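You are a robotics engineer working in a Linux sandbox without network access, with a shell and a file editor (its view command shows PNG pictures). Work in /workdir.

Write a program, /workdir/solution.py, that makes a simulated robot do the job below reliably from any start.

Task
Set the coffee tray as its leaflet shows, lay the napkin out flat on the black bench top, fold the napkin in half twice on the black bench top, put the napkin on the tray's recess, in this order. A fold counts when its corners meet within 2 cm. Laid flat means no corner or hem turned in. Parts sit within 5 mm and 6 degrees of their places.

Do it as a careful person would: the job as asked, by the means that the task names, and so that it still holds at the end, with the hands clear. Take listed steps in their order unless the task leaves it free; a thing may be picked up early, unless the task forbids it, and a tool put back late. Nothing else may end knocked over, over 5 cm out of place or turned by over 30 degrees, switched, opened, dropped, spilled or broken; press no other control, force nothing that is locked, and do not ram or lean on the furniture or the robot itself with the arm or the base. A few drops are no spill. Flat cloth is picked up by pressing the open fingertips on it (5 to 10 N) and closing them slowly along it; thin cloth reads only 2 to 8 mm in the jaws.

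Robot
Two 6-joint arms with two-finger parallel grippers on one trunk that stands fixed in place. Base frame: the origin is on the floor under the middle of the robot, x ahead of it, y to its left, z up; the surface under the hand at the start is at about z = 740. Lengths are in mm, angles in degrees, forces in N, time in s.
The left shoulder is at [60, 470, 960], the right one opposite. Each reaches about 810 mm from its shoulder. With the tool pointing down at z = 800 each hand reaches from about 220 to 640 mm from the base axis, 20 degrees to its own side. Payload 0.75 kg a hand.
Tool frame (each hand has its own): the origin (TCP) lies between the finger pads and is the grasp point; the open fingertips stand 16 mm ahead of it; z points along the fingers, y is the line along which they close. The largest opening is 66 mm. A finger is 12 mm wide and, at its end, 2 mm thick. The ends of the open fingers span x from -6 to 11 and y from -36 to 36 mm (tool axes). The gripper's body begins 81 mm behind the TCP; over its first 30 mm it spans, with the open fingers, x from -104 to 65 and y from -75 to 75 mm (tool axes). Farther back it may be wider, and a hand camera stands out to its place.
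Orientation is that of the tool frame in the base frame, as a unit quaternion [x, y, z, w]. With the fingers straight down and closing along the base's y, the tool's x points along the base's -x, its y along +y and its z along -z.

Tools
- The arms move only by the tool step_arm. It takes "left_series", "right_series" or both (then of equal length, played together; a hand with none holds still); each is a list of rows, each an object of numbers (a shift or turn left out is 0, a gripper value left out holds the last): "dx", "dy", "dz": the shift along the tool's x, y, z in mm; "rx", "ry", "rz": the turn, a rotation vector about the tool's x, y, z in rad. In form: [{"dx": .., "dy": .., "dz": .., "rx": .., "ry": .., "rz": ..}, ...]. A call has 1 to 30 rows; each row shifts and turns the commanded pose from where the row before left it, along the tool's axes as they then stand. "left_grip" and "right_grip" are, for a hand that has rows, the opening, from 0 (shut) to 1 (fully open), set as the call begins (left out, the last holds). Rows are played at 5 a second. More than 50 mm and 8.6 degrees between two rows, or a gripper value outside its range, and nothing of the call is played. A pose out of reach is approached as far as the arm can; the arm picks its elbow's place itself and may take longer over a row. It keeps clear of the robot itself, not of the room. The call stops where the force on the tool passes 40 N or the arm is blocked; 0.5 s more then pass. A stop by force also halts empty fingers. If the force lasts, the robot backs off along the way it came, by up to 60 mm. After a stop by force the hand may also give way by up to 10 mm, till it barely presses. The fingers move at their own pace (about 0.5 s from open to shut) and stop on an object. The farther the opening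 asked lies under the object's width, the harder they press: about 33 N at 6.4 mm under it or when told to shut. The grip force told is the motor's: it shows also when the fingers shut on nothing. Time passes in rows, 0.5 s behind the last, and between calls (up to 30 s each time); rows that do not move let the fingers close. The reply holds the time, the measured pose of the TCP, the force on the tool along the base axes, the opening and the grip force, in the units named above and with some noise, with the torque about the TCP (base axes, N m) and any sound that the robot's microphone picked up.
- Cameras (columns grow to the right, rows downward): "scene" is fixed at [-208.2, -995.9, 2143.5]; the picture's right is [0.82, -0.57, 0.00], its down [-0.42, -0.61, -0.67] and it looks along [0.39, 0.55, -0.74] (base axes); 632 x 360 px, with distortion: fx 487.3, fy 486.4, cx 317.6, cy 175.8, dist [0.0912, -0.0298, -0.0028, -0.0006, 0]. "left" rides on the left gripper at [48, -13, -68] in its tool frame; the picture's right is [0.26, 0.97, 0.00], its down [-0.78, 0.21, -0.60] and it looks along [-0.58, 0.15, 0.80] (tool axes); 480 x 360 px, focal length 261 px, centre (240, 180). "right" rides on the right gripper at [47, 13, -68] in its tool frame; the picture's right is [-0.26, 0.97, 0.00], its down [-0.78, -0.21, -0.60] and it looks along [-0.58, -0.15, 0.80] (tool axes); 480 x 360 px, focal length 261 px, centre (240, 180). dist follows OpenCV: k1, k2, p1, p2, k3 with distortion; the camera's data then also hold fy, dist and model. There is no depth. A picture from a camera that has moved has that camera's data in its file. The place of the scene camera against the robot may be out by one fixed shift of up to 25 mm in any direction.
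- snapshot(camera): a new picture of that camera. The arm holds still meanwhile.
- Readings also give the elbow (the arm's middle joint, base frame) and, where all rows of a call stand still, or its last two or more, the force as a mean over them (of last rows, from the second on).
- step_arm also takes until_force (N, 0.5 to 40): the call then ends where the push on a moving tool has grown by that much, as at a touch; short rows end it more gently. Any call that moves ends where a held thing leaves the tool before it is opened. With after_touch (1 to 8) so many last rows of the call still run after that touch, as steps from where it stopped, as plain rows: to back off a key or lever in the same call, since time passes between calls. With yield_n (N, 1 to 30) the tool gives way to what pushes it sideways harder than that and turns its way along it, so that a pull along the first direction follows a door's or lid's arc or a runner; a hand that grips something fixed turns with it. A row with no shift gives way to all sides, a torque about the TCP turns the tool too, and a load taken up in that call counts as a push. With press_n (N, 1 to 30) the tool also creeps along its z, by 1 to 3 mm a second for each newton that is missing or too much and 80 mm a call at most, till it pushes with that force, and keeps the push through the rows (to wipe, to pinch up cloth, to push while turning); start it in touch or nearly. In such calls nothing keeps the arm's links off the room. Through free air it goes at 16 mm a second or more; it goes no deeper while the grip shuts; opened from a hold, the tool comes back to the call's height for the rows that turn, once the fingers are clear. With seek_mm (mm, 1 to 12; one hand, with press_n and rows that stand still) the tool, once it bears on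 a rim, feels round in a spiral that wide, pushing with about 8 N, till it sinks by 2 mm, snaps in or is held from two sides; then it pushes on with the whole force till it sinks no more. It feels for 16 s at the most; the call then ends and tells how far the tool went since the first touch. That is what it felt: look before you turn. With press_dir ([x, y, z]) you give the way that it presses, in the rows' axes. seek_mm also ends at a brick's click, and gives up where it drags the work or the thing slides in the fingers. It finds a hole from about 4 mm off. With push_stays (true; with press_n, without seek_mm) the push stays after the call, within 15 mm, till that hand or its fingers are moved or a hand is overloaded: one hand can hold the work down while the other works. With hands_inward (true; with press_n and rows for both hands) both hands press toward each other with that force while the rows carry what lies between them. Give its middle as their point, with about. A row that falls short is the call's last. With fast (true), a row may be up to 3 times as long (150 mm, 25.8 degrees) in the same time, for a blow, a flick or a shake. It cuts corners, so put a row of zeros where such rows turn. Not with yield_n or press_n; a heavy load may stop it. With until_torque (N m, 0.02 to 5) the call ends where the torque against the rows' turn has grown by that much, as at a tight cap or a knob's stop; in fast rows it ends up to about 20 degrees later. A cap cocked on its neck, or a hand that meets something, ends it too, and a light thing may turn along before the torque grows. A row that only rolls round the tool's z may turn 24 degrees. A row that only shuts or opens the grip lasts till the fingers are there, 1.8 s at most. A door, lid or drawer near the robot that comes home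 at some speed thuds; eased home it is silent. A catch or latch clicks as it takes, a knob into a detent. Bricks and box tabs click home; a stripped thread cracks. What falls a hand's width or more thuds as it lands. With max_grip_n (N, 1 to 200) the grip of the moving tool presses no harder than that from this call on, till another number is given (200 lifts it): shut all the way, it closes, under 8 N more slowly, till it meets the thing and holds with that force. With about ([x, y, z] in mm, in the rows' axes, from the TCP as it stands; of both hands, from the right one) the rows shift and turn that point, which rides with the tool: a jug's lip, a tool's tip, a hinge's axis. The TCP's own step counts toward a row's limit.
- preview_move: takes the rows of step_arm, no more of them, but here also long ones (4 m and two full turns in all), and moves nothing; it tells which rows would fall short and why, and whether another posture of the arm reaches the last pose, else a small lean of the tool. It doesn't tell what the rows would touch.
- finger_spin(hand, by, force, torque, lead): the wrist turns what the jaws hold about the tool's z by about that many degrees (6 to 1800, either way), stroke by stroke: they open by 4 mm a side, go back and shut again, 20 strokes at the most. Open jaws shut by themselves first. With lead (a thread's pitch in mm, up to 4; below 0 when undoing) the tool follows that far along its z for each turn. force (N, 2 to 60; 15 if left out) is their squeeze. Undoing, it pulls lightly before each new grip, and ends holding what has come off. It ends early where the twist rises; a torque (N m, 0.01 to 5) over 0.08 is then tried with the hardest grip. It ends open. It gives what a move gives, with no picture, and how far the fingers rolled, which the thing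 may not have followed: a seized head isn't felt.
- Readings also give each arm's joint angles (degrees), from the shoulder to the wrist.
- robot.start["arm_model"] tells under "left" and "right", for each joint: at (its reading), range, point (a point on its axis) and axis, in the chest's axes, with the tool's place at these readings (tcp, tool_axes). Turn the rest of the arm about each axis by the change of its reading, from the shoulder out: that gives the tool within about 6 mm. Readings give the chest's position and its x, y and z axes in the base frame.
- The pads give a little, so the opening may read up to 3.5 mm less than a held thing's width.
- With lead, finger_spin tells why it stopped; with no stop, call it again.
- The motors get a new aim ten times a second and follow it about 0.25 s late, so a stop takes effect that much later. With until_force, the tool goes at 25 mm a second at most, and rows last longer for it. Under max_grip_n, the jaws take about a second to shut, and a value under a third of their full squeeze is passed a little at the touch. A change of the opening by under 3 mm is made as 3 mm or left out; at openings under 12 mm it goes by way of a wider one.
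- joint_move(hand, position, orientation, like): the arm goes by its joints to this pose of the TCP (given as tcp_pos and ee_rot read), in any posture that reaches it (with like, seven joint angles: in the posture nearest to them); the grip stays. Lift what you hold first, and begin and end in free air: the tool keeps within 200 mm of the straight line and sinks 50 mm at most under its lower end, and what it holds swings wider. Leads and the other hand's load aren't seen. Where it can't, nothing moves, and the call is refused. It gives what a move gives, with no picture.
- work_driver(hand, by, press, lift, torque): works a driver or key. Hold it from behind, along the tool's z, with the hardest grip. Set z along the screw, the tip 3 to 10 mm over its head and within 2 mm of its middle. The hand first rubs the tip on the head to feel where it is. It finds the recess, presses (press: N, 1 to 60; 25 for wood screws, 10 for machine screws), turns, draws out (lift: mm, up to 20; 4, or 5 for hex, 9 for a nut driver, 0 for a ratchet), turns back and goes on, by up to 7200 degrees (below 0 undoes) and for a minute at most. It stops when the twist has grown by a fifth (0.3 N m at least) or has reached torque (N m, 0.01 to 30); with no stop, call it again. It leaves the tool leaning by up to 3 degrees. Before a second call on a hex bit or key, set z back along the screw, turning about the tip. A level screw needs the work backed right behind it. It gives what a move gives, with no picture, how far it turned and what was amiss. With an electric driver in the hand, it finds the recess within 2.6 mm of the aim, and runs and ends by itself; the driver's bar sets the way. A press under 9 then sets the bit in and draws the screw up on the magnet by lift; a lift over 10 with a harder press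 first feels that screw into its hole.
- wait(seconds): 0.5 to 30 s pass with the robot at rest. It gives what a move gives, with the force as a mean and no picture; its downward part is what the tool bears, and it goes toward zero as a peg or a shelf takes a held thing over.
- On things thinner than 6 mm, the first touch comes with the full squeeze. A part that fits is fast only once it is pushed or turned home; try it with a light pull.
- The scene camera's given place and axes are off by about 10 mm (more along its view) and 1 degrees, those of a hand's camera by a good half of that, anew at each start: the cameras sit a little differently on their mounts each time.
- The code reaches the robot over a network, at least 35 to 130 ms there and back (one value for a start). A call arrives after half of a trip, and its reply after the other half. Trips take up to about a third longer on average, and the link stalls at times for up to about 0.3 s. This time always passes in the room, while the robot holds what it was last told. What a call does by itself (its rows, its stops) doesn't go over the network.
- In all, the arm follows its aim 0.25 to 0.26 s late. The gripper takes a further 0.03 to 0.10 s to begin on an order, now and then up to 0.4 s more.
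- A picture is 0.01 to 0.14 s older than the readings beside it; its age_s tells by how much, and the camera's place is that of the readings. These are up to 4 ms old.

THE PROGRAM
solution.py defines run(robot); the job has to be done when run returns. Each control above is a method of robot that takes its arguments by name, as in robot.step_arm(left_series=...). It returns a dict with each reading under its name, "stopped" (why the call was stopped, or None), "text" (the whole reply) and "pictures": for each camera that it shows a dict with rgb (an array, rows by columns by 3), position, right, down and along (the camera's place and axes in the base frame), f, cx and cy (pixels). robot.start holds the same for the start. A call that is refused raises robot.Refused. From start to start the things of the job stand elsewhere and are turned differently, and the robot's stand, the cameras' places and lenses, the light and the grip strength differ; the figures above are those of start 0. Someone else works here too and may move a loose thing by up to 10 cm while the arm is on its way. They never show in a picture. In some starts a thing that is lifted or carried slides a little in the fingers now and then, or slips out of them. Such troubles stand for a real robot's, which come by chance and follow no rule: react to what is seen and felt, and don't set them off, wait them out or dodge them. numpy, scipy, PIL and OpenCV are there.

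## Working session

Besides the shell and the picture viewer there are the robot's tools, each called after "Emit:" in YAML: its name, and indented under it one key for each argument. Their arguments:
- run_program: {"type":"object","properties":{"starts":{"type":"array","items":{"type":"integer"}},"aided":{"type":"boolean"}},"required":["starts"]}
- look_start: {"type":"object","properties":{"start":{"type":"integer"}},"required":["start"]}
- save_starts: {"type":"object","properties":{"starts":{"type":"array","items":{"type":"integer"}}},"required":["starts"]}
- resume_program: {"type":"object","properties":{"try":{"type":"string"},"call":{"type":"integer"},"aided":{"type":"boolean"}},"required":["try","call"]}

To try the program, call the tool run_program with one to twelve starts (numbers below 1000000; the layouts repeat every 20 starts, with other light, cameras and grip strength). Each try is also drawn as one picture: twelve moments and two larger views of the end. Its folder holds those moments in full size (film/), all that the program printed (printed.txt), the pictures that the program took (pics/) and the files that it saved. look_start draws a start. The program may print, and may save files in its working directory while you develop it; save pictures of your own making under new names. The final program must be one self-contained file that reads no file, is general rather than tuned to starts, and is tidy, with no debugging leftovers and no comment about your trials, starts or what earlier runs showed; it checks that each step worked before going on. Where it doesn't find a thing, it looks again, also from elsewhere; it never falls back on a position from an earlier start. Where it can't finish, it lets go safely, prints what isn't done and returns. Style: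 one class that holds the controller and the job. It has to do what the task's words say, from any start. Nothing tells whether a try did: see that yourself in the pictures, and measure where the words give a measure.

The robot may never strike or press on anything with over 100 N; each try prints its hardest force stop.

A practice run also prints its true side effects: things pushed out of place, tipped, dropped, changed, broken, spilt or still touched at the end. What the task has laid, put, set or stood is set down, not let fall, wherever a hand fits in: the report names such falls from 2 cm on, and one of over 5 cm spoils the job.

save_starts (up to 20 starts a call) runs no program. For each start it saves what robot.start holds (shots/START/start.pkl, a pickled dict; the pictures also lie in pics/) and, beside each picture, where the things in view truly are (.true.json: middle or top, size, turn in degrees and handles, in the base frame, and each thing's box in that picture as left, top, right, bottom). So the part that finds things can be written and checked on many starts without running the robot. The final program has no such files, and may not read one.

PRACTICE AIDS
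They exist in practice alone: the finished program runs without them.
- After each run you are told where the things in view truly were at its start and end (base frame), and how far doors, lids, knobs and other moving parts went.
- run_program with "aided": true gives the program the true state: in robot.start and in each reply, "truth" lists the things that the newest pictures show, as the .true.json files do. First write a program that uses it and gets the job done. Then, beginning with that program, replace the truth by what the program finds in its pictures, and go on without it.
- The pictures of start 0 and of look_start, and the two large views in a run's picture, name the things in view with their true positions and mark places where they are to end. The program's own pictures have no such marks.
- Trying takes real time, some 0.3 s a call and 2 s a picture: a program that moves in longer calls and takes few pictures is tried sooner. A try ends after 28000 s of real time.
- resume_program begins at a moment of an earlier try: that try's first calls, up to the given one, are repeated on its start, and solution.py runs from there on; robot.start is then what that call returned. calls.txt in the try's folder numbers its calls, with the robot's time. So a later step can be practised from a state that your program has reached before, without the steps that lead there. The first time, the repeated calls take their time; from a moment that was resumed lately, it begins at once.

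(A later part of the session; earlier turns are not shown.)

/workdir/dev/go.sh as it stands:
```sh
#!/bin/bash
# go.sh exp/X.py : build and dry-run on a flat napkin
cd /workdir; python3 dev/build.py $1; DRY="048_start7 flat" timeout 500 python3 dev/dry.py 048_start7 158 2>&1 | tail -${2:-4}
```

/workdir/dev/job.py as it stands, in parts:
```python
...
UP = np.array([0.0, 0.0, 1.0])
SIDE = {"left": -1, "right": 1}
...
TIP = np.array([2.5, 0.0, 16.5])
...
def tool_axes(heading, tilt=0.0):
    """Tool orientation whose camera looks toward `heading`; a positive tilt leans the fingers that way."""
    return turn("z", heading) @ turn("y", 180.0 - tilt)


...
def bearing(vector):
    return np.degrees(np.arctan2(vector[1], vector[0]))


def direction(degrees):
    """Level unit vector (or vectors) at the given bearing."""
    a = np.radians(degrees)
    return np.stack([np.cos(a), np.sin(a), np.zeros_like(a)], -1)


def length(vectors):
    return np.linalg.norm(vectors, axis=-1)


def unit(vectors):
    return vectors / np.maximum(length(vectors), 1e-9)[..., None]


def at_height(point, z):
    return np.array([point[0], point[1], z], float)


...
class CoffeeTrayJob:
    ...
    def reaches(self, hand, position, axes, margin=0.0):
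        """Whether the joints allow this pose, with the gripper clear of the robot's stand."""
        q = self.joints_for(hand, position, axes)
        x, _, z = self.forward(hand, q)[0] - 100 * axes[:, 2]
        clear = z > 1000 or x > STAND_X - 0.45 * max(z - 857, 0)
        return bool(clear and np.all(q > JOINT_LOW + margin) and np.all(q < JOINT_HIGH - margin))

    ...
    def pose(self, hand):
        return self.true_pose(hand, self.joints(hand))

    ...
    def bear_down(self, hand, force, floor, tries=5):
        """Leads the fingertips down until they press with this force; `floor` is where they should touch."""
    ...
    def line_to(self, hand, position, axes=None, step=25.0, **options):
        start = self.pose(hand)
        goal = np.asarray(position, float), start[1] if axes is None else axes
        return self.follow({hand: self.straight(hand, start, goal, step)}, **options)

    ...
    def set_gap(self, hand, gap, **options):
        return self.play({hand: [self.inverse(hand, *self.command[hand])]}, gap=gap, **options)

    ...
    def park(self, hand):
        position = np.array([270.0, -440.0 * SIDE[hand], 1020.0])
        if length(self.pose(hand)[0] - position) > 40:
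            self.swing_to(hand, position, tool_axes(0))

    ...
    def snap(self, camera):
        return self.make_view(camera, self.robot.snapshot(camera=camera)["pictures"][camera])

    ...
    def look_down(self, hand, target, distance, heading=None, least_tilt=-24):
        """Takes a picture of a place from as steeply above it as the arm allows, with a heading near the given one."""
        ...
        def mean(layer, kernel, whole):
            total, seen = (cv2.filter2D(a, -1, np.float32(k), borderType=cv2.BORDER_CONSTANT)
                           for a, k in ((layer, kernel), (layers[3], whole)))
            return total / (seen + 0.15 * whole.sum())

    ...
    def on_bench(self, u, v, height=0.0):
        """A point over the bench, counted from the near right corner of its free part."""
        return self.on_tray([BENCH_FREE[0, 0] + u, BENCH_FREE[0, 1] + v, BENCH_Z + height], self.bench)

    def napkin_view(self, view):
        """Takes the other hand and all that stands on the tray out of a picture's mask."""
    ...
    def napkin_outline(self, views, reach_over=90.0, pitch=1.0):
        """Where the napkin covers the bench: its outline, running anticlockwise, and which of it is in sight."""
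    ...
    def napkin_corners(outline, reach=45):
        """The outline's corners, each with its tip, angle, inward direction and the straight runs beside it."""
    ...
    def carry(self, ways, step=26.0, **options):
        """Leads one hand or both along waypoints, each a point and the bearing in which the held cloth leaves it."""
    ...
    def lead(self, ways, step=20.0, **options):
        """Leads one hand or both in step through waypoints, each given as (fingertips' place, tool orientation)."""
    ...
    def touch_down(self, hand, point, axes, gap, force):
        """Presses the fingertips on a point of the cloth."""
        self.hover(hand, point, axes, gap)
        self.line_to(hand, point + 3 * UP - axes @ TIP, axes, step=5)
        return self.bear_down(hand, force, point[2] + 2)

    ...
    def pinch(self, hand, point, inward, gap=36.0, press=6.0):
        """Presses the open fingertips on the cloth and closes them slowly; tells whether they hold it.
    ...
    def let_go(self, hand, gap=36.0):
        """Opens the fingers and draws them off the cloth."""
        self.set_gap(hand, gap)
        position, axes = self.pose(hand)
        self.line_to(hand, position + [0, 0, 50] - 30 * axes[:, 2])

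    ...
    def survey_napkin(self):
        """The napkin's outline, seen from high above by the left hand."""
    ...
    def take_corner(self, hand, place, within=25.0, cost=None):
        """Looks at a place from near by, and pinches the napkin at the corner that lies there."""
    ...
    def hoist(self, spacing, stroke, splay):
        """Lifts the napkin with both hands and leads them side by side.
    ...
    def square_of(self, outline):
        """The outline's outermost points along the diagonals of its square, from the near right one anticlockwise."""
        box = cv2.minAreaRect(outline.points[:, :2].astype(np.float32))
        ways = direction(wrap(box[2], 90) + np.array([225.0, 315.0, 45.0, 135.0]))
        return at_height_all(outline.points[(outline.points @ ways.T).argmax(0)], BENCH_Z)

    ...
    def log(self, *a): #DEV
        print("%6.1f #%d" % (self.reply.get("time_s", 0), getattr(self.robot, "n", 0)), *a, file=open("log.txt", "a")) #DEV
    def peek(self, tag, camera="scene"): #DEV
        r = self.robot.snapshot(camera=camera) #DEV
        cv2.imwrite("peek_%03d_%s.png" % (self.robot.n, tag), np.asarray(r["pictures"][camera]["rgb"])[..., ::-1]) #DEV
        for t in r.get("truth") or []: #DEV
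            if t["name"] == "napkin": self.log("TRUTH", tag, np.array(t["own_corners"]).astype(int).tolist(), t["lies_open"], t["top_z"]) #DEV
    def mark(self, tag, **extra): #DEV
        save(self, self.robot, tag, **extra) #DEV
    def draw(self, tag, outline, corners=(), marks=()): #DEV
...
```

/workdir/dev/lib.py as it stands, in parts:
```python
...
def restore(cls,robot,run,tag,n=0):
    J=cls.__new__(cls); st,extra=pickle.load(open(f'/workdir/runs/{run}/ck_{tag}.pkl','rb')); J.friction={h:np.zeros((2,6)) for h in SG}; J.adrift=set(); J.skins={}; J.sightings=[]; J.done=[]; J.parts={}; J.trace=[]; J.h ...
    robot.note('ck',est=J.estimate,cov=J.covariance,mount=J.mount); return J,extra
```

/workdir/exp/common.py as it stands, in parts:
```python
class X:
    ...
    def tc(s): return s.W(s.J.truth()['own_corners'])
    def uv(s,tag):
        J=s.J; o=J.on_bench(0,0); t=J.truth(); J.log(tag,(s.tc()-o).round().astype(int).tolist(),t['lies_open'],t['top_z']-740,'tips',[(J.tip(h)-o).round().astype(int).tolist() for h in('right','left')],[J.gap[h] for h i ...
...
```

```bash
cd /workdir; cat dev/build.py exp/k1.py exp/r7.py dev/all.py dev/raw.py dev/lg.sh; ls dev exp; dev/lg.sh 044 | tail -20 | cut -c1-220
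```

```text
"""build.py [experiment.py] : concatenates src into solution.py; with an experiment, appends it and records calls; 'final' strips #DEV lines"""
import sys,glob
src=''.join(open(f).read() for f in sorted(glob.glob('/workdir/src/*.py')))
arg=sys.argv[1] if len(sys.argv)>1 else None
open('/workdir/dev/job.py','w').write(src)
if arg=='final':
    open('/workdir/solution.py','w').write(''.join(l for l in src.splitlines(True) if '#DEV' not in l))
elif arg:
    pre="\nimport sys, time, pickle; sys.path.insert(0,'/workdir/dev')\nfrom lib import Rec, save, restore\nnp.set_printoptions(precision=2,suppress=True,linewidth=200)\n"
    open('/workdir/solution.py','w').write(src+pre+open(arg).read())
# undefined names / methods
import ast,builtins,re
code=open('/workdir/solution.py').read()
if "common.py" in code: code+='\n'+open('/workdir/exp/common.py').read()
tree=ast.parse(code); known=set(dir(builtins))
for n in ast.walk(tree):
    if isinstance(n,(ast.FunctionDef,ast.ClassDef)): known.add(n.name)
    elif isinstance(n,ast.alias): known.add((n.asname or n.name).split('.')[0])
glob_=set(known)|{n.id for st in tree.body if not isinstance(st,(ast.FunctionDef,ast.ClassDef)) for n in ast.walk(st) if isinstance(n,ast.Name)}
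def check(fn):
    loc={n.id for n in ast.walk(fn) if isinstance(n,ast.Name) and isinstance(n.ctx,ast.Store)}|{n.arg for n in ast.walk(fn) if isinstance(n,ast.arg)}|{n.name for n in ast.walk(fn) if isinstance(n,ast.ExceptHandler)}
    for n in ast.walk(fn):
        if isinstance(n,ast.Name) and n.id not in loc|glob_: print('UNDEFINED',n.id,'in',fn.name)
for st in tree.body:
    if isinstance(st,ast.FunctionDef): check(st)
    if isinstance(st,ast.ClassDef):
        for f in st.body:
            if isinstance(f,ast.FunctionDef): check(f)
attrs={n.attr for n in ast.walk(tree) if isinstance(n,ast.Attribute) and isinstance(n.ctx,ast.Store)}|known
for n in ast.walk(tree):
    if isinstance(n,ast.Attribute) and isinstance(n.value,ast.Name) and n.value.id in('self','J') and n.attr not in attrs and not n.attr.startswith('__'): print('NO ATTRIBUTE',n.attr,n.lineno)
exec(open('/workdir/exp/common.py').read())
def run(robot):
    robot=Rec(robot); J,e=restore(CoffeeTrayJob,robot,'048_start4','cal',42); x=X(J,robot)
    o=J.survey_napkin(); K=J.napkin_corners(o)
    J.take_corner('left',max([k for k in K if k.angle<130],key=lambda k:k.tip[1]-0.3*J.corner_flaw(k)).tip); J.mark('held')
    A=tool_axes(68,52); J.swing_to('right',np.array([330,-260,960.]),A)
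    head, tail = J.on_bench(50, 58), J.on_bench(390, 335); along=unit(tail-head); way=bearing(along); st=J.tip('left')
    def go(p,w,tag):
        J.carry({'left':[(p,w)]},rest=1); x.uv(tag); J.peek(tag,'right')
    J.carry({'left':[(st+70*UP,J.heading['left'])]})
    go(at_height(0.5*(st+tail),740+420),way,'up'); go(tail+400*UP,way,'tail')
    a,b=tail+400*UP,head+30*along+12*UP
    for t in (.15,.3,.5,1): go(a+t*(b-a),way,'t%.2f'%t)
exec(open('/workdir/exp/common.py').read())
def run(robot):
    robot=Rec(robot); J,e=restore(CoffeeTrayJob,robot,'043_start0','held',259); x=X(J,robot)
    H={'right':45,'left':-45}; sp=232
    x.path([x.two(u,z,sp) for u,z in((70,60),(50,200),(-5,305))],H); x.uv('hang')
    x.path([x.two(u,z,sp) for u,z in((-5,255),(45,240))],H); x.uv('brush')
    x.path([x.two(u,z,sp) for u,z in((160,125),)],H); x.uv('half')
    for back,z in((70,70),(30,30),(0,6)):
        C=x.tc(); C[:,2]=740; d=unit(C[0]-C[1]); n=np.cross(d,UP); m=(C[0]+C[1])/2+(21+back)*n+z*UP
        x.path([{h:m-side*sp/2*d for h,side in SIDE.items()}],H,15,rest=2); x.uv('back%d'%back)
        if back:
            for h in SIDE: J.peek('b',h)
    J.mark('laid')
    for h in SIDE: J.bear_down(h,3,743); J.set_gap(h,36)
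    x.uv('open')
    for h in SIDE:
        p,A=J.pose(h); J.line_to(h,p+25*UP,step=8); J.line_to(h,p+50*UP-30*A[:,2])
    J.park('right'); x.look('f1'); x.uv('f1'); J.mark('f1'); J.look_down('left',x.C().mean(0)+[60,0,0],260,-20); J.peek('c','left')
"all.py cols scale pattern rundir... : one row per run of its maps matching pattern"
import sys,glob,re,cv2,numpy as np
cols,scale,pat=int(sys.argv[1]),float(sys.argv[2]),sys.argv[3]; rows=[]
D=[d for a in sys.argv[4:] for d in sorted(glob.glob('/workdir/runs/%s*'%a),key=lambda d:int(d.split('start')[1]))]
for d in D:
    M=sorted([m for m in glob.glob(d+'/map_*') if re.search(pat,m.split('/')[-1])],key=lambda m:int(re.search(r'map_(\d+)',m)[1])); row=[]
    for m in M[:cols]:
        im=cv2.imread(m)[10:440,50:510]
        im=cv2.resize(im,None,fx=scale,fy=scale,interpolation=cv2.INTER_AREA); cv2.putText(im,d.split('start')[1]+' '+m.split('map_')[1][:-4],(2,im.shape[0]-4),0,.4,(0,255,255)); row.append(im)
    if row: rows.append(np.hstack(row+[0*row[0]]*(cols-len(row))))
cv2.imwrite('/tmp/m.png',np.vstack(rows))
"raw.py cols scale RUN:CALL ... : raw pictures from the logs"
import sys,cv2,numpy as np; sys.path.insert(0,'/workdir/dev')
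from lib import load; from mont import mont
ims=[]; cache={}
for a in sys.argv[3:]:
    run,n=a.split(':'); n,*first=map(int,n.split('@'))
    if run not in cache: cache[run]=[r for nm,k,r in load(f'/workdir/runs/{run}/log.pkl') if nm!='note']
    r=cache[run][n-(first or [0])[0]]; p=next(iter(r['pictures'].values())); im=np.asarray(p['rgb'])[...,::-1].copy(); cv2.putText(im,a,(3,12),0,.4,(0,255,255)); ims.append(im)
mont(ims,int(sys.argv[1]),float(sys.argv[2]))
#!/bin/bash
# lg.sh RUNPREFIX [pattern] : compact logs of all starts of a run
for d in /workdir/runs/$1_*; do echo "== ${d##*_}"; grep -E "${2:-.}" $d/log.txt | grep -v calibrate | sed 's/^ *[0-9.]* //; s/  */ /g; s/\[ /[/g; s/, /,/g; s/TRUTH //; s/CHECKPOINT/CK/' | cut -c1-${W:-150}; done
dev:
65_spread_loop.py
65_spread_old.py
__pycache__
all.py
build.py
cal1.py
cal2.py
calt.py
corn.py
cy.py
dry.py
ed.py
ev.py
fing1.py
fing2.py
fric.py
fric2.py
go.sh
job.py
jt.py
last.sh
lay.py
lg.sh
lib.py
mont.py
partlib.py
partt.py
plan20.py
plot.py
raw.py
replay.py
show.sh
st.py
stiff.py
survt.py
sv.py
tray1.py
tray2.py

exp:
cloth1.py
cloth2.py
cloth3.py
cloth4.py
cloth5.py
cloth6.py
cloth7.py
common.py
d1.py
flat0.py
flat1.py
flat2.py
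flat3.py
flat4.py
hang.py
k1.py
p1.py
p2.py
p3.py
p4.py
r1.py
r2.py
r3.py
r4.py
r5.py
r6.py
r7.py
r8.py
s1.py
s2.py
shape.py
== start0
#260 hang [[-6,330,56],[31,49,62],[-23,38,308],[-15,299,285]] 0.13 316.0 tips [[-2,57,305],[-2,293,305]] [1.7,2.0]
#261 brush [[18,335,1],[29,51,6],[28,39,242],[35,299,220]] 0.18 251.0 tips [[49,57,237],[48,292,240]] [1.7,2.0]
#262 half [[28,333,1],[44,45,2],[142,38,125],[150,297,105]] 0.52 136.0 tips [[163,55,123],[163,290,126]] [1.7,2.0]
#263 back70 [[25,334,1],[46,45,1],[116,59,73],[106,315,50]] 0.52 81.0 tips [[136,77,70],[120,310,71]] [1.7,2.0]
#264 b [[278,379,741],[301,90,741],[370,105,813],[358,361,790]] 0.52 821.0
#265 b [[278,379,741],[301,90,741],[370,105,813],[358,361,790]] 0.52 821.0
#266 back30 [[25,334,1],[46,45,1],[77,57,34],[64,314,8]] 0.5 40.0 tips [[97,75,29],[78,309,30]] [1.7,2.0]
#267 b [[277,379,741],[301,90,741],[332,103,774],[316,360,748]] 0.5 780.0
#268 b [[277,379,741],[301,90,741],[332,103,774],[316,360,748]] 0.5 780.0
#269 back0 [[13,332,1],[43,43,1],[47,57,13],[42,313,1]] 0.49 31.0 tips [[68,74,6],[49,306,6]] [1.7,2.0]
#269 CK laid call 269
#273 open [[15,333,1],[48,38,1],[48,54,3],[43,314,1]] 0.5 29.0 tips [[63,77,7],[47,306,1]] [35.7,36.0]
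#282 f1 [[267,376,741],[304,84,741],[302,99,747],[294,358,742]] 0.5 769.0
#282 area 0.521
#282 f1 [[15,331,1],[49,39,1],[47,54,7],[42,313,2]] 0.5 29.0 tips [[9,-482,265],[92,69,335]] [35.7,66.0]
#282 CK f1 call 282
#285 c [[267,376,741],[304,84,741],[302,99,747],[294,358,742]] 0.5 769.0
```

```bash
cd /workdir; cat dev/lib.py dev/dry.py; for r in 047_start0 048_start7; do grep -E "TRUTH|CHECK" runs/$r/log.txt | tail -3 | cut -c1-200; done
```

```text
import numpy as np, pickle, time
from scipy.spatial.transform import Rotation as Rot
class Rec:
    """wraps robot and records calls"""
    def __init__(s, robot):
        s.r=robot; s.Refused=robot.Refused; s.start=robot.start; s.f=open('log.pkl','wb'); s.n=0
        pickle.dump(('start',{},robot.start),s.f); s.f.flush()
    def __getattr__(s,name):
        fn=getattr(s.r,name)
        def call(**kw):
            rep=fn(**kw); s.n+=1
            pickle.dump((name,kw,{k:v for k,v in rep.items()}),s.f); s.f.flush()
            return rep
        return call
    def note(s,tag,**kw):
        pickle.dump(('note',dict(tag=tag,**kw),{}),s.f); s.f.flush()
def load(p):
    out=[]
    with open(p,'rb') as f:
        while True:
            try: out.append(pickle.load(f))
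            except EOFError: break
    return out
DOWN=np.array([[-1,0,0],[0,1,0],[0,0,-1.]])
def Rz(d): return Rot.from_euler('z',d,degrees=True).as_matrix()
def Ry(d): return Rot.from_euler('y',d,degrees=True).as_matrix()
def Rx(d): return Rot.from_euler('x',d,degrees=True).as_matrix()
def pose(r,h): return np.array(r[h+'_tcp_pos'],float), Rot.from_quat(r[h+'_ee_rot']).as_matrix()
def rows_between(p0,R0,p1,R1,step=40,ang=7.5):
    rv=Rot.from_matrix(R0.T@R1).as_rotvec()
    n=int(max(1,np.ceil(np.linalg.norm(p1-p0)/step),np.ceil(np.degrees(np.linalg.norm(rv))/ang)))
    rows=[];R=R0
    for i in range(n):
        d=R.T@(p1-p0)/n
        rows.append(dict(dx=d[0],dy=d[1],dz=d[2],rx=rv[0]/n,ry=rv[1]/n,rz=rv[2]/n))
        R=R@Rot.from_rotvec(rv/n).as_matrix()
    return [{k:float(v) for k,v in r.items()} for r in rows]
SG={'left':-1,'right':1}
def rx(a): c,s=np.cos(a),np.sin(a); return np.array([[1,0,0],[0,c,-s],[0,s,c]])
def ry(a): c,s=np.cos(a),np.sin(a); return np.array([[c,0,s],[0,1,0],[-s,0,c]])
def rz(a): c,s=np.cos(a),np.sin(a); return np.array([[c,-s,0],[s,c,0],[0,0,1]])
def shoulder(h): return np.array([60,-470*SG[h],960.])
def fk(h,q):
    """q: 6 joint angles in degrees"""
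    s=SG[h]; q=np.radians(q)
    R=rz(s*q[0])@ry(q[1]); p=shoulder(h)+R@[60,0,300.]
    R=R@ry(q[2]); p=p+R@[0,0,300.]
    R=R@rz(s*q[3])@ry(q[4])@rz(s*q[5])
    return p+R@[0,0,200.],R
def ik(h,p,R):
    s=SG[h]; w=p-200*R[:,2]-shoulder(h)
    d=np.linalg.norm(w); L1=np.hypot(60,300); L2=300
    c=(d*d-L1*L1-L2*L2)/(2*L1*L2)
    if abs(c)>1: return None
    e=np.arccos(c); off=np.arctan2(60,300)
    hd=np.arctan2(w[1],w[0]); a=np.arctan2(np.hypot(w[0],w[1]),w[2])-np.arctan2(L2*np.sin(e),L1+L2*np.cos(e))
    q2=a-off; q3=e+off
    M=(rz(hd)@ry(q2+q3)).T@R
    q5=np.arccos(np.clip(M[2,2],-1,1)); q4=np.arctan2(M[1,2],M[0,2]); q6=np.arctan2(M[2,1],-M[2,0])
    return np.degrees([s*hd,q2,q3,s*q4,q5,s*q6])
def q6(r,h): return np.delete(np.array(r[h+'_joint angles'],float),2)
class Arms:
    def __init__(s,robot):
        s.robot=robot; s.r=robot.start
        s.cmd={h:pose(s.r,h) for h in SG}
        s.cam={}
        for h in SG:
            p,R=pose(s.r,h); c=s.r['pictures'][h]
            s.cam[h]=(R.T@(c['position']-p),R.T@np.stack([c['right'],c['down'],c['along']],1))
    def go(s,h,p,R,grip=None,**kw):
        p=np.array(p,float)
        rows=rows_between(*s.cmd[h],p,R)
        return s.play(h,rows,p,R,grip,**kw)
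    def play(s,h,rows,p,R,grip=None,**kw):
        for i in range(0,len(rows),30):
            a={h+'_series':rows[i:i+30]}
            if grip is not None: a[h+'_grip']=grip
            s.r=s.robot.step_arm(**a,**kw)
            if s.r['stopped']: print('stopped',s.r['stopped'])
        s.cmd[h]=(p,R); return s.r
    def goq(s,h,p,R,grip=None):
        p=np.array(p,float)
        q0=ik(h,*s.cmd[h]); q1=ik(h,p,R)
        if q1 is None: print('no ik',p); return None
        n=int(max(2,np.ceil(np.abs(q1-q0).max()/5)))
        rows=[];a=s.cmd[h]
        for i in range(1,n+1):
            b=fk(h,q0+(q1-q0)*i/n); rows+=rows_between(*a,*b,step=49,ang=8.5); a=b
        return s.play(h,rows,p,R,grip)
    def snap(s,c):
        s.r=s.robot.snapshot(camera=c); return s.r['pictures'][c]
    def aim(s,h,target,dist,R):
        """tool position so that camera axis hits target at dist"""
        cp,cR=s.cam[h]
        return np.array(target,float)-dist*(R@cR[:,2])-R@cp
def tool(yaw,tilt=0,flip=False):
    return Rz(yaw)@Ry(-tilt)@DOWN@(Rz(180) if flip else np.eye(3))
def save(J,robot,tag,**extra):
    st={k:v for k,v in J.__dict__.items() if k not in('robot','reply','picture','mosaic','skins')}
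    pickle.dump((st,extra),open(f'ck_{tag}.pkl','wb')); robot.note('ck',est=J.estimate,cov=J.covariance,mount=J.mount); J.log('CHECKPOINT',tag,'call',robot.n)
def restore(cls,robot,run,tag,n=0):
    J=cls.__new__(cls); st,extra=pickle.load(open(f'/workdir/runs/{run}/ck_{tag}.pkl','rb')); J.friction={h:np.zeros((2,6)) for h in SG}; J.adrift=set(); J.skins={}; J.sightings=[]; J.done=[]; J.parts={}; J.trace=[]; J.heading={}; J.twist={}; J.__dict__.update(st); J.robot=robot; J.reply=robot.start; robot.n=n
    robot.note('ck',est=J.estimate,cov=J.covariance,mount=J.mount); return J,extra
"""dry.py RUN CALL : runs solution.py against a crude stand-in (ideal arms, napkin drawn as a still quad) to catch coding errors"""
import sys,os,runpy,numpy as np,cv2,time; sys.path.insert(0,'/workdir/dev')
from lib import load,Rot
import job
L=load(f'/workdir/runs/{sys.argv[1]}/log.pkl'); N=int(sys.argv[2])
calls=[r for n,k,r in L if n!='note']; first=int(sys.argv[3]) if len(sys.argv)>3 else 0
calls=calls[:N-first+1]
class Dry:
    class Refused(Exception): pass
    def __init__(s):
        s.state=dict(next(r for r in calls[::-1] if 'left_tcp_pos' in r)); s.state.pop('pictures',None); s.start={**calls[0],**s.state}
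        s.truth=next((r['truth'] for r in calls[::-1] if any(t['name']=='napkin' for t in r.get('truth') or [])),[])
        s.mount=job.CoffeeTrayJob(type('F',(),{'start':load('/workdir/runs/035_start2/log.pkl')[0][2]})).mount; s.n=0; s.rows=0
    def rep(s,**k): s.n+=1; return {**s.state,'stopped':None,'truth':s.truth,**k}
    def pose(s,h): return np.array(s.state[h+'_tcp_pos'],float),Rot.from_quat(s.state[h+'_ee_rot']).as_matrix()
    def step_arm(s,**kw):
        for h in ('left','right'):
            p,R=s.pose(h)
            for r in kw.get(h+'_series',[]):
                d=np.array([r.get(k,0) for k in('dx','dy','dz')]); w=[r.get(k,0) for k in('rx','ry','rz')]
                assert np.linalg.norm(d)<50.01*(3 if kw.get('fast') else 1) and np.isfinite(d).all(); p=p+R@d; R=R@Rot.from_rotvec(w).as_matrix(); s.rows+=1
            s.state[h+'_tcp_pos']=p; s.state[h+'_ee_rot']=Rot.from_matrix(R).as_quat(); s.state[h+'_ft_force']=[0,0,float(np.clip(748-(p+16*R[:,2])[2],0,20))*3]; s.state.pop(h+'_mean force',None)
            if h+'_grip' in kw: s.state[h+'_finger_gap']=max(2,66*kw[h+'_grip'])
        return s.rep()
    def joint_move(s,hand,position,orientation,like=None): s.state[hand+'_tcp_pos']=position; s.state[hand+'_ee_rot']=orientation; return s.rep()
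    def wait(s,**k): return s.rep()
    def snapshot(s,camera):
        h='left' if camera=='scene' else camera
        p,R=s.pose(h); e=p+R@s.mount[h][0]; A=R@s.mount[h][1]; im=np.full((360,480,3),70,np.uint8)
        for t in s.truth:
            if t['name']=='napkin':
                c=np.array(t['own_corners'],float); c[:,2]=741; l=(c-e)@A; l[:,2]=np.maximum(l[:,2],5); cv2.fillPoly(im,[(l[:,:2]/l[:,2:]*261+[240,180]).astype(np.int32)],(220,110,50))
        s.n+=1; return dict(stopped=None,truth=s.truth,pictures={camera:dict(rgb=im,position=e,right=A[:,0],down=A[:,1],along=A[:,2],f=261,cx=240,cy=180)})
os.makedirs('/tmp/dry',exist_ok=True); os.chdir('/tmp/dry'); os.system('rm -f /tmp/dry/*'); r=Dry(); t=time.time()
runpy.run_path('/workdir/solution.py')['run'](r); print('dry ok: calls',r.n,'rows',r.rows,'cpu',round(time.time()-t))
 303.3 #150 TRUTH survey 1.01 [[298, 94, 754], [567, 122, 741], [550, 414, 741], [269, 373, 763]] 0.95 763.0
 323.9 #162 TRUTH survey 1.02 [[277, 73, 751], [562, 115, 741], [538, 401, 741], [260, 362, 763]] 0.97 763.0
 323.9 #162 CHECKPOINT pol call 162
 373.3 #188 TRUTH survey 1.04 [[530, -43, 747], [547, 250, 741], [252, 268, 744], [234, -25, 739]] 0.98 750.0
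 397.8 #203 TRUTH survey 1.05 [[547, -28, 747], [563, 266, 741], [267, 280, 744], [251, -12, 743]] 0.98 750.0
 397.8 #203 CHECKPOINT pol call 203
```

```bash
cd /workdir; cat > exp/f1.py <<'EOF'
exec(open('/workdir/exp/common.py').read())
def run(robot):
    robot=Rec(robot); J,e=restore(CoffeeTrayJob,robot,'048_start7','pol',203); x=X(J,robot)
    o=J.survey_napkin(); S=J.square_of(o); J.park('left')
    J.take_corner('right',S[0]); J.take_corner('left',S[3]); x.uv('held'); J.mark('held')
    sp=250; v=55+sp/2
    J.hoist(sp,[(u,v,z,90) for u,z in ((50,200),(0,305),(0,300),(0,295))],45); x.uv('hang')
    two=lambda u,z:{h:[(J.on_bench(u,v-s*sp/2,z),45*s)] for h,s in SIDE.items()}
    J.carry({h:two(50,240)[h]+two(165,125)[h] for h in SIDE},rest=1); x.uv('half')
    w=two(80,85); w['left']=[(w['left'][0][0],-70)]
    J.carry(w,rest=2); x.uv('view'); V=[J.napkin_view(J.snap(h)) for h in SIDE]
    for k,h in enumerate(SIDE):
        o=J.napkin_outline(V[k:k+1]); J.draw('v'+h,o,J.napkin_corners(o))
    J.mark('view')
    C=x.tc(); B=C[np.argsort(C[:,2])[:2]]; B=B[np.argsort(B[:,1])]; B[:,2]=740; d=unit(B[1]-B[0]); n=np.cross(d,UP)
    at=lambda back,z:{h:[(B.mean(0)+(20+back)*n-s*sp/2*d+z*UP,bearing(n)+45*s)] for h,s in SIDE.items()}
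    J.carry({h:at(15,55)[h]+at(-8,32)[h] for h in SIDE},rest=2); x.uv('over')
    J.carry(at(0,6),step=10,rest=2); x.uv('down'); J.mark('down')
    for h in SIDE: J.bear_down(h,3,744); J.set_gap(h,36)
    x.uv('open')
    for h in SIDE:
        p,A=J.pose(h); J.line_to(h,p+25*UP,step=8); J.line_to(h,p+50*UP-30*A[:,2])
    J.park('right'); o=J.survey_napkin(); x.uv('f1'); J.mark('f1')
    S=J.square_of(o); m=S.mean(0); way=bearing(S[1]+S[2]-S[0]-S[3])
    J.pinch('left',m,way,50,8); x.uv('mid')
    J.carry({'left':[(m+185*UP,way)]},rest=2); x.uv('hang2'); J.peek('hang2')
    t=direction(way+90)
    J.carry({'left':[(m+160*UP,way),(m+30*t+130*UP,way),(m+135*t+15*UP,way),(m+150*t+8*UP,way)]},rest=2); x.uv('laid2')
    J.let_go('left'); o=J.survey_napkin(); x.uv('f2'); J.mark('f2')
    J.look_down('left',o.points.mean(0),240); J.peek('c','left')
EOF
dev/go.sh exp/f1.py
```

```text
  File "/workdir/solution.py", line 1435, in carry
    heading = rows[-1][3] + wrap(inward + self.twist[hand] - rows[-1][3])
                                          ~~~~~~~~~~^^^^^^
KeyError: 'left'
```

Emit:
resume_program:
  try: "048_start7"
  call: 203
  aided: true

```text
start 7: the program ran to its end; ended at 515 s after 69 calls; force stops 0; side effects: none; picture: runs/055_start7/film.png
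truly, at the start (base frame, mm): small water glass middle [581.0, -346.0, 776.0], turned -99.0 degrees; brass candle dish middle [508.0, -340.0, 746.0], turned -91.0 degrees; mini pumpkin middle [552.0, -435.0, 763.0], turned -37.0 degrees; red sugar pot middle [428.0, -341.0, 759.0], turned -105.0 degrees; little cream jug middle [346.0, -338.0, 766.0], turned 2.0 degrees; little saucer middle [395.0, -426.0, 748.0], turned -90.0 degrees; green coffee cup middle [302.0, -416.0, 765.0], turned -82.0 degrees; wooden sugar lid middle [465.0, -420.0, 753.0], turned -90.0 degrees; night light candle middle [730.0, -271.0, 751.0], turned -150.0 degrees; napkin middle [502.0, 84.0, 755.0], its own corners [[531.0, 180.0, 741.0], [486.0, 103.0, 740.0], [418.0, 3.0, 741.0], [510.0, 64.0, 776.0]], 23% lying open; black bench top top [545.0, -67.0, 740.0], turned 90.0 degrees; tray's recess top [391.0, -172.0, 748.0], turned -90.0 degrees; stem tape middle [475.0, -535.0, 749.0], turned -90.0 degrees; raffia spool middle [395.0, -535.0, 754.0], turned -90.0 degrees; votive middle [555.0, -530.0, 753.0], turned -90.0 degrees; oak coffee tray middle [460.0, -172.0, 749.0], turned -90.0 degrees
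truly, at the end (base frame, mm): small water glass middle [581.0, -346.0, 776.0], turned -99.0 degrees; brass candle dish middle [508.0, -340.0, 746.0], turned -91.0 degrees; mini pumpkin middle [552.0, -435.0, 763.0], turned -37.0 degrees; red sugar pot middle [428.0, -341.0, 759.0], turned -105.0 degrees; little cream jug middle [346.0, -338.0, 766.0], turned 2.0 degrees; little saucer middle [395.0, -426.0, 748.0], turned -90.0 degrees; green coffee cup middle [302.0, -416.0, 765.0], turned -82.0 degrees; wooden sugar lid middle [465.0, -420.0, 753.0], turned -90.0 degrees; night light candle middle [730.0, -271.0, 751.0], turned -150.0 degrees; napkin middle [358.0, 216.0, 752.0], its own corners [[293.0, 160.0, 741.0], [318.0, 180.0, 757.0], [288.0, 180.0, 741.0], [282.0, 146.0, 741.0]], 24% lying open; black bench top top [545.0, -67.0, 740.0], turned 90.0 degrees; tray's recess top [391.0, -172.0, 748.0], turned -90.0 degrees; pin frog middle [315.0, -535.0, 750.0], turned -90.0 degrees; raffia spool middle [395.0, -535.0, 754.0], turned -90.0 degrees; stem tape middle [475.0, -535.0, 749.0], turned -90.0 degrees; brown box inner wall middle [430.0, -632.0, 741.0], turned to -0.0 degrees (shut 90.0, open 0.0)
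truly, parts that move: brown box inner wall turns from 90 (shut) to 0 (open) degrees: -0 at the start, -0 to -0 on the way, -0 at the end
```

```bash
cd /workdir; W=230 dev/lg.sh 055 "tips|corner|firm"; ls runs/055_start7 | grep -E "map|peek" | tr '\n' ' '; cat > dev/m.py <<'EOF'
"m.py cols scale RUN pattern : montage of the maps and peeks of a run"
import sys,glob,re,cv2,numpy as np
cols,scale,run,pat=int(sys.argv[1]),float(sys.argv[2]),sys.argv[3],sys.argv[4]
F=[f for d in sorted(glob.glob('/workdir/runs/%s*'%run)) for f in sorted(glob.glob(d+'/map_*')+glob.glob(d+'/peek_*')+glob.glob(d+'/air_*'),key=lambda m:int(re.search(r'_(\d+)_',m.split('/')[-1])[1])) if re.search(pat,f.split('/')[-1])]
ims=[]
for f in F:
    im=cv2.imread(f); im=im[0:450,40:520] if 'map_' in f else im; c=np.zeros((450 if any('map_' in g for g in F) else 360,480,3),np.uint8)
    if im.shape[1]>480: im=im[:,76:556]
    c[:im.shape[0],:im.shape[1]]=im; c=cv2.resize(c,None,fx=scale,fy=scale,interpolation=cv2.INTER_AREA); cv2.putText(c,f.split('start')[1][:-4].replace('/map','').replace('/peek',''),(2,c.shape[0]-4),0,.4,(0,255,255)); ims.append(c)
ims+=[0*ims[0]]*(-len(ims)%cols)
cv2.imwrite('/tmp/m.png',np.vstack([np.hstack(ims[k:k+cols]) for k in range(0,len(ims),cols)]))
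EOF
python3 dev/m.py 3 0.8 055 "vleft|vright|survey|peek"
```

```text
== start7
#210 corner right [-3. 44.] 86 [145,263] 8
#217 firm right 1.7 [-0.39 1.75 1.5 ] [-2.8,-5.4,8.6] 41 41 0
#219 corner left [3. 327.] 88 [165,266] 9
#228 firm left 2.9 [1.58 -3.47 1.27] [-1.5,-0.4,8.1] -46 -46 0
#228 held [[277,19,7],[288,315,1],[1,317,9],[1,51,20]] 0.89 20.0 tips [[19,65,1],[25,303,1]] [1.7,2.9]
#229 hang [[-16,45,32],[39,327,47],[-27,309,298],[-23,43,314]] 0.14 314.0 tips [[-5,59,296],[-2,300,293]] [1.7,1.9]
#230 half [[19,43,4],[51,333,2],[139,307,130],[143,44,144]] 0.51 144.0 tips [[161,59,126],[163,299,126]] [1.7,1.9]
#231 view [[18,43,4],[51,333,2],[61,316,89],[58,45,105]] 0.45 105.0 tips [[75,61,87],[80,299,84]] [1.7,1.9]
#234 over [[17,44,5],[51,333,2],[38,317,38],[12,52,53]] 0.46 53.0 tips [[31,65,34],[61,305,34]] [1.7,1.9]
#235 down [[17,43,5],[52,333,1],[45,317,11],[23,53,29]] 0.46 29.0 tips [[42,67,10],[68,306,7]] [1.7,1.9]
#243 open [[23,36,5],[53,334,1],[52,327,2],[32,47,21]] 0.47 21.0 tips [[45,64,3],[70,311,2]] [35.5,35.8]
#252 f1 [[23,36,6],[51,331,1],[46,323,5],[21,42,14]] 0.47 16.0 tips [[9,-386,261],[-9,28,268]] [35.5,65.8]
#260 firm left 2.2 [-0.82 1.19 1.52] [-1.7,1.4,10.7] -7 -7 0
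#260 mid [[22,57,5],[43,310,1],[39,307,6],[13,61,6]] 0.42 27.0 tips [[9,-386,261],[102,178,2]] [35.5,2.2]
#261 hang2 [[29,194,70],[67,166,48],[27,198,60],[29,172,54]] 0.11 197.0 tips [[9,-386,261],[103,177,183]] [35.5,2.2]
#263 laid2 [[39,220,1],[65,245,18],[36,241,1],[27,212,1]] 0.23 32.0 tips [[9,-386,262],[120,326,8]] [35.5,2.2]
#269 f2 [[38,215,1],[63,235,17],[33,235,1],[27,201,1]] 0.24 34.0 tips [[8,-386,262],[69,285,342]] [35.5,66.0]
map_207_survey.png map_210_nearr.png map_219_nearl.png map_233_vleft.png map_233_vright.png map_252_survey.png map_269_survey.png peek_262_hang2.png peek_272_c.png 
```

View /tmp/m.png

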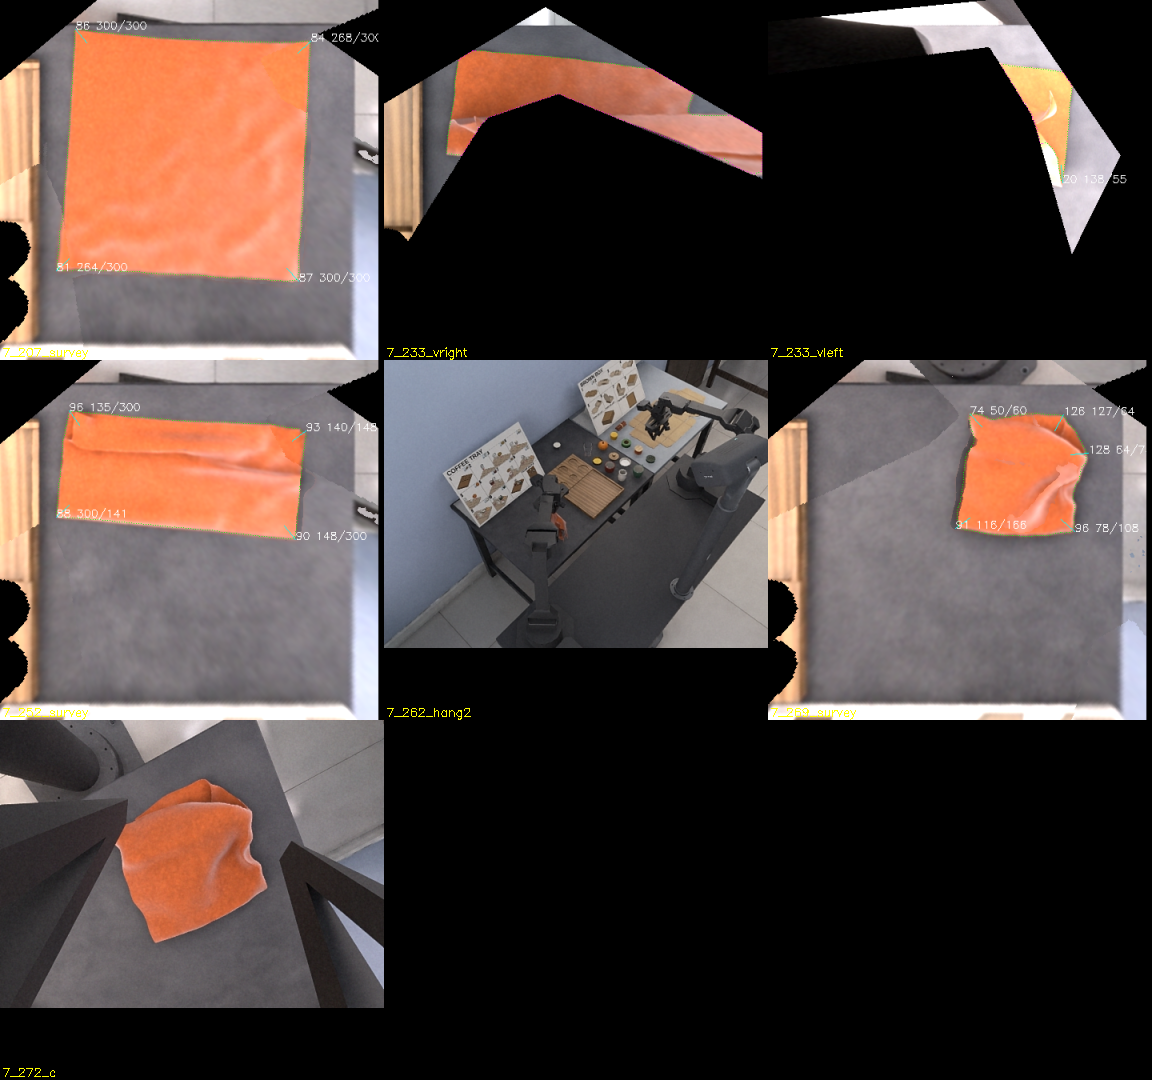

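```bash
cd /workdir; cat >> exp/common.py <<'EOF'
def variant():
    import os
    L=open('/workdir/dev/queue.txt').read().split('\n')
    if not os.environ.get('DRY'): open('/workdir/dev/queue.txt','w').write('\n'.join(L[1:]))
    return L[0].split()
def spread4(x,tag):
    C=x.tc(); x.uv(tag); x.J.log(tag,'SPREAD',round(max(length(a-b) for a in C for b in C)))
EOF
cat > exp/f2.py <<'EOF'
exec(open('/workdir/exp/common.py').read())
def run(robot):
    V=variant(); robot=Rec(robot); J,e=restore(CoffeeTrayJob,robot,'055_start7','f1',252); x=X(J,robot); J.log('VARIANT',V)
    o=J.survey_napkin(); S=J.square_of(o); a=unit(S[1]+S[2]-S[0]-S[3]); t=np.cross(UP,a); way=bearing(a); near=(S[0]+S[3])/2; d=float(V[1]); gap=float(V[2])
    if V[0]=='a':
        m=near+d*a; J.pinch('left',m,way,gap,8); x.uv('mid')
        J.carry({'left':[(m+200*UP,way)]},rest=2); x.uv('hang2')
        s=direction(way+float(V[3]))
        J.carry({'left':[(m+175*UP,way),(m+25*s+135*UP,way),(m+115*s+15*UP,way),(m+130*s+8*UP,way)]},rest=2); x.uv('laid2'); J.let_go('left')
    if V[0]=='c':
        m=S[3]+d*a-20*t; J.pinch('left',m,way-90,gap,8); x.uv('mid'); w=way-90; m=m+[30,0,0]
        J.carry({'left':[(m-60*t+150*UP,w),(m+315*UP,w),(m+20*t+310*UP,w),(m+20*t+290*UP,w)]},rest=2); x.uv('hang2')
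        J.carry({'left':[(m-30*t+235*UP,w),(m-145*t+125*UP,w)]},rest=2); x.uv('half')
        C=x.tc(); B=at_height(C[np.argsort(C[:,2])[:2]].mean(0),740)+d*a-20*t
        J.carry({'left':[(B-60*t+88*UP,w),(B-15*t+55*UP,w),(B+8*t+32*UP,w)]},rest=2); x.uv('over')
        J.carry({'left':[(B+8*UP,w)]},step=10,rest=2); x.uv('down'); J.bear_down('left',3,746); J.let_go('left')
    if V[0]=='b':
        m=S[3]+d*a-20*t; B=S[0]+d*a+20*t; R0=tool_axes(way-90,40); J.heading['left']=way-90
        J.touch_down('left',m,R0,gap,8); J.set_gap('left',0,max_grip_n=7); J.set_gap('left',0,max_grip_n=200); x.uv('mid')
        c=(m+B)/2; r=length(m-B)/2
        last=next(k for k in range(-48,0,2) if J.reaches('left',B+20*UP-tool_axes(way-90,k)@TIP,tool_axes(way-90,k),2)); J.log('last',last)
        W=[(c+r*np.cos(np.radians(g))*t+(0.8*r*np.sin(np.radians(g))+g/180*20)*UP,tool_axes(way-90,max(last,40+(last-40)*g/110))) for g in range(20,181,20)]
        J.lead({'left':W},rest=2); x.uv('down'); J.set_gap('left',gap); x.uv('open')
        p,A=J.pose('left'); J.line_to('left',p-45*t+10*UP,step=10); J.line_to('left',p-50*t+80*UP)
    J.look_down('left',x.C().mean(0)+50*a,260); J.peek('c','left'); spread4(x,'f2'); J.mark('f2')
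EOF
printf 'a 22 40 90\na 45 50 90\nc 55 40\nb 55 40\n' > dev/queue.txt; python3 dev/build.py exp/f2.py
```

```text
(no output)
```

Emit:
resume_program:
  try: "055_start7"
  call: 252
  aided: true

```text
start 7: the program ran to its end; ended at 511 s after 19 calls; force stops 0; side effects: none; picture: runs/056_start7/film.png
truly, at the start (base frame, mm): small water glass middle [581.0, -346.0, 776.0], turned -99.0 degrees; brass candle dish middle [508.0, -340.0, 746.0], turned -91.0 degrees; mini pumpkin middle [552.0, -435.0, 763.0], turned -37.0 degrees; red sugar pot middle [428.0, -341.0, 759.0], turned -105.0 degrees; little cream jug middle [346.0, -338.0, 766.0], turned 2.0 degrees; little saucer middle [395.0, -426.0, 748.0], turned -90.0 degrees; green coffee cup middle [302.0, -416.0, 765.0], turned -82.0 degrees; wooden sugar lid middle [465.0, -420.0, 753.0], turned -90.0 degrees; night light candle middle [730.0, -271.0, 751.0], turned -150.0 degrees; napkin middle [502.0, 84.0, 755.0], its own corners [[531.0, 180.0, 741.0], [486.0, 103.0, 740.0], [418.0, 3.0, 741.0], [510.0, 64.0, 776.0]], 23% lying open; black bench top top [545.0, -67.0, 740.0], turned 90.0 degrees; tray's recess top [391.0, -172.0, 748.0], turned -90.0 degrees; stem tape middle [475.0, -535.0, 749.0], turned -90.0 degrees; raffia spool middle [395.0, -535.0, 754.0], turned -90.0 degrees; votive middle [555.0, -530.0, 753.0], turned -90.0 degrees; oak coffee tray middle [460.0, -172.0, 749.0], turned -90.0 degrees
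truly, at the end (base frame, mm): small water glass middle [581.0, -346.0, 776.0], turned -99.0 degrees; brass candle dish middle [508.0, -340.0, 746.0], turned -91.0 degrees; mini pumpkin middle [552.0, -435.0, 763.0], turned -37.0 degrees; red sugar pot middle [428.0, -341.0, 759.0], turned -105.0 degrees; little cream jug middle [346.0, -338.0, 766.0], turned 2.0 degrees; little saucer middle [395.0, -426.0, 748.0], turned -90.0 degrees; green coffee cup middle [302.0, -416.0, 765.0], turned -82.0 degrees; wooden sugar lid middle [465.0, -420.0, 753.0], turned -90.0 degrees; night light candle middle [730.0, -271.0, 751.0], turned -150.0 degrees; napkin middle [326.0, 167.0, 750.0], its own corners [[270.0, 0.0, 751.0], [297.0, 277.0, 743.0], [231.0, 180.0, 741.0], [305.0, 165.0, 742.0]], 31% lying open; tray's recess top [391.0, -172.0, 748.0], turned -90.0 degrees; pin frog middle [315.0, -535.0, 750.0], turned -90.0 degrees; raffia spool middle [395.0, -535.0, 754.0], turned -90.0 degrees; stem tape middle [475.0, -535.0, 749.0], turned -90.0 degrees; brown box inner wall middle [430.0, -632.0, 741.0], turned to -0.0 degrees (shut 90.0, open 0.0); brown box right front ear middle [317.0, -692.0, 741.0], turned to -0.0 degrees (shut 90.0, open 0.0)
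truly, parts that move: brown box inner wall turns from 90 (shut) to 0 (open) degrees: -0 at the start, -0 to -0 on the way, -0 at the end; brown box right front ear turns from 90 (shut) to 0 (open) degrees: -0 at the start, -0 to -0 on the way, -0 at the end
```

Emit:
resume_program:
  try: "055_start7"
  call: 252
  aided: true

```text
start 7: the program ran to its end; ended at 510 s after 18 calls; force stops 0; side effects: none; picture: runs/057_start7/film.png
truly, at the start (base frame, mm): small water glass middle [581.0, -346.0, 776.0], turned -99.0 degrees; brass candle dish middle [508.0, -340.0, 746.0], turned -91.0 degrees; mini pumpkin middle [552.0, -435.0, 763.0], turned -37.0 degrees; red sugar pot middle [428.0, -341.0, 759.0], turned -105.0 degrees; little cream jug middle [346.0, -338.0, 766.0], turned 2.0 degrees; little saucer middle [395.0, -426.0, 748.0], turned -90.0 degrees; green coffee cup middle [302.0, -416.0, 765.0], turned -82.0 degrees; wooden sugar lid middle [465.0, -420.0, 753.0], turned -90.0 degrees; night light candle middle [730.0, -271.0, 751.0], turned -150.0 degrees; napkin middle [502.0, 84.0, 755.0], its own corners [[531.0, 180.0, 741.0], [486.0, 103.0, 740.0], [418.0, 3.0, 741.0], [510.0, 64.0, 776.0]], 23% lying open; black bench top top [545.0, -67.0, 740.0], turned 90.0 degrees; tray's recess top [391.0, -172.0, 748.0], turned -90.0 degrees; stem tape middle [475.0, -535.0, 749.0], turned -90.0 degrees; raffia spool middle [395.0, -535.0, 754.0], turned -90.0 degrees; votive middle [555.0, -530.0, 753.0], turned -90.0 degrees; oak coffee tray middle [460.0, -172.0, 749.0], turned -90.0 degrees
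truly, at the end (base frame, mm): small water glass middle [581.0, -346.0, 776.0], turned -99.0 degrees; brass candle dish middle [508.0, -340.0, 746.0], turned -91.0 degrees; mini pumpkin middle [552.0, -435.0, 763.0], turned -37.0 degrees; red sugar pot middle [428.0, -341.0, 759.0], turned -105.0 degrees; little cream jug middle [346.0, -338.0, 766.0], turned 2.0 degrees; little saucer middle [395.0, -426.0, 748.0], turned -90.0 degrees; green coffee cup middle [302.0, -416.0, 765.0], turned -82.0 degrees; wooden sugar lid middle [465.0, -420.0, 753.0], turned -90.0 degrees; night light candle middle [730.0, -271.0, 751.0], turned -150.0 degrees; napkin middle [357.0, 208.0, 747.0], its own corners [[294.0, 133.0, 743.0], [294.0, 172.0, 741.0], [271.0, 185.0, 742.0], [286.0, 125.0, 741.0]], 27% lying open; tray's recess top [391.0, -172.0, 748.0], turned -90.0 degrees; pin frog middle [315.0, -535.0, 750.0], turned -90.0 degrees; raffia spool middle [395.0, -535.0, 754.0], turned -90.0 degrees; stem tape middle [475.0, -535.0, 749.0], turned -90.0 degrees; brown box inner wall middle [430.0, -632.0, 741.0], turned to -0.0 degrees (shut 90.0, open 0.0); brown box right front ear middle [317.0, -692.0, 741.0], turned to -0.0 degrees (shut 90.0, open 0.0)
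truly, parts that move: brown box inner wall turns from 90 (shut) to 0 (open) degrees: -0 at the start, -0 to -0 on the way, -0 at the end; brown box right front ear turns from 90 (shut) to 0 (open) degrees: -0 at the start, -0 to -0 on the way, -0 at the end
```

Emit:
resume_program:
  try: "055_start7"
  call: 252
  aided: true

```text
start 7: the program ran to its end; ended at 524 s after 23 calls; force stops 0; side effects: none; picture: runs/058_start7/film.png
truly, at the start (base frame, mm): small water glass middle [581.0, -346.0, 776.0], turned -99.0 degrees; brass candle dish middle [508.0, -340.0, 746.0], turned -91.0 degrees; mini pumpkin middle [552.0, -435.0, 763.0], turned -37.0 degrees; red sugar pot middle [428.0, -341.0, 759.0], turned -105.0 degrees; little cream jug middle [346.0, -338.0, 766.0], turned 2.0 degrees; little saucer middle [395.0, -426.0, 748.0], turned -90.0 degrees; green coffee cup middle [302.0, -416.0, 765.0], turned -82.0 degrees; wooden sugar lid middle [465.0, -420.0, 753.0], turned -90.0 degrees; night light candle middle [730.0, -271.0, 751.0], turned -150.0 degrees; napkin middle [502.0, 84.0, 755.0], its own corners [[531.0, 180.0, 741.0], [486.0, 103.0, 740.0], [418.0, 3.0, 741.0], [510.0, 64.0, 776.0]], 23% lying open; black bench top top [545.0, -67.0, 740.0], turned 90.0 degrees; tray's recess top [391.0, -172.0, 748.0], turned -90.0 degrees; stem tape middle [475.0, -535.0, 749.0], turned -90.0 degrees; raffia spool middle [395.0, -535.0, 754.0], turned -90.0 degrees; votive middle [555.0, -530.0, 753.0], turned -90.0 degrees; oak coffee tray middle [460.0, -172.0, 749.0], turned -90.0 degrees
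truly, at the end (base frame, mm): small water glass middle [581.0, -346.0, 776.0], turned -99.0 degrees; brass candle dish middle [508.0, -340.0, 746.0], turned -91.0 degrees; mini pumpkin middle [552.0, -435.0, 763.0], turned -37.0 degrees; red sugar pot middle [428.0, -341.0, 759.0], turned -105.0 degrees; little cream jug middle [346.0, -338.0, 766.0], turned 2.0 degrees; little saucer middle [395.0, -426.0, 748.0], turned -90.0 degrees; green coffee cup middle [302.0, -416.0, 765.0], turned -82.0 degrees; wooden sugar lid middle [465.0, -420.0, 753.0], turned -90.0 degrees; night light candle middle [730.0, -271.0, 751.0], turned -150.0 degrees; napkin middle [400.0, 184.0, 752.0], its own corners [[430.0, 200.0, 746.0], [347.0, 241.0, 755.0], [439.0, 216.0, 762.0], [415.0, 218.0, 744.0]], 22% lying open; black bench top top [545.0, -67.0, 740.0], turned 90.0 degrees; tray's recess top [391.0, -172.0, 748.0], turned -90.0 degrees; pin frog middle [315.0, -535.0, 750.0], turned -90.0 degrees; raffia spool middle [395.0, -535.0, 754.0], turned -90.0 degrees; tray leaflet middle [739.0, 113.0, 873.0], turned -90.0 degrees; stem tape middle [475.0, -535.0, 749.0], turned -90.0 degrees
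truly, parts that move: brown box inner wall turns from 90 (shut) to 0 (open) degrees: -0 at the start, -0 to -0 on the way, -0 at the end
```

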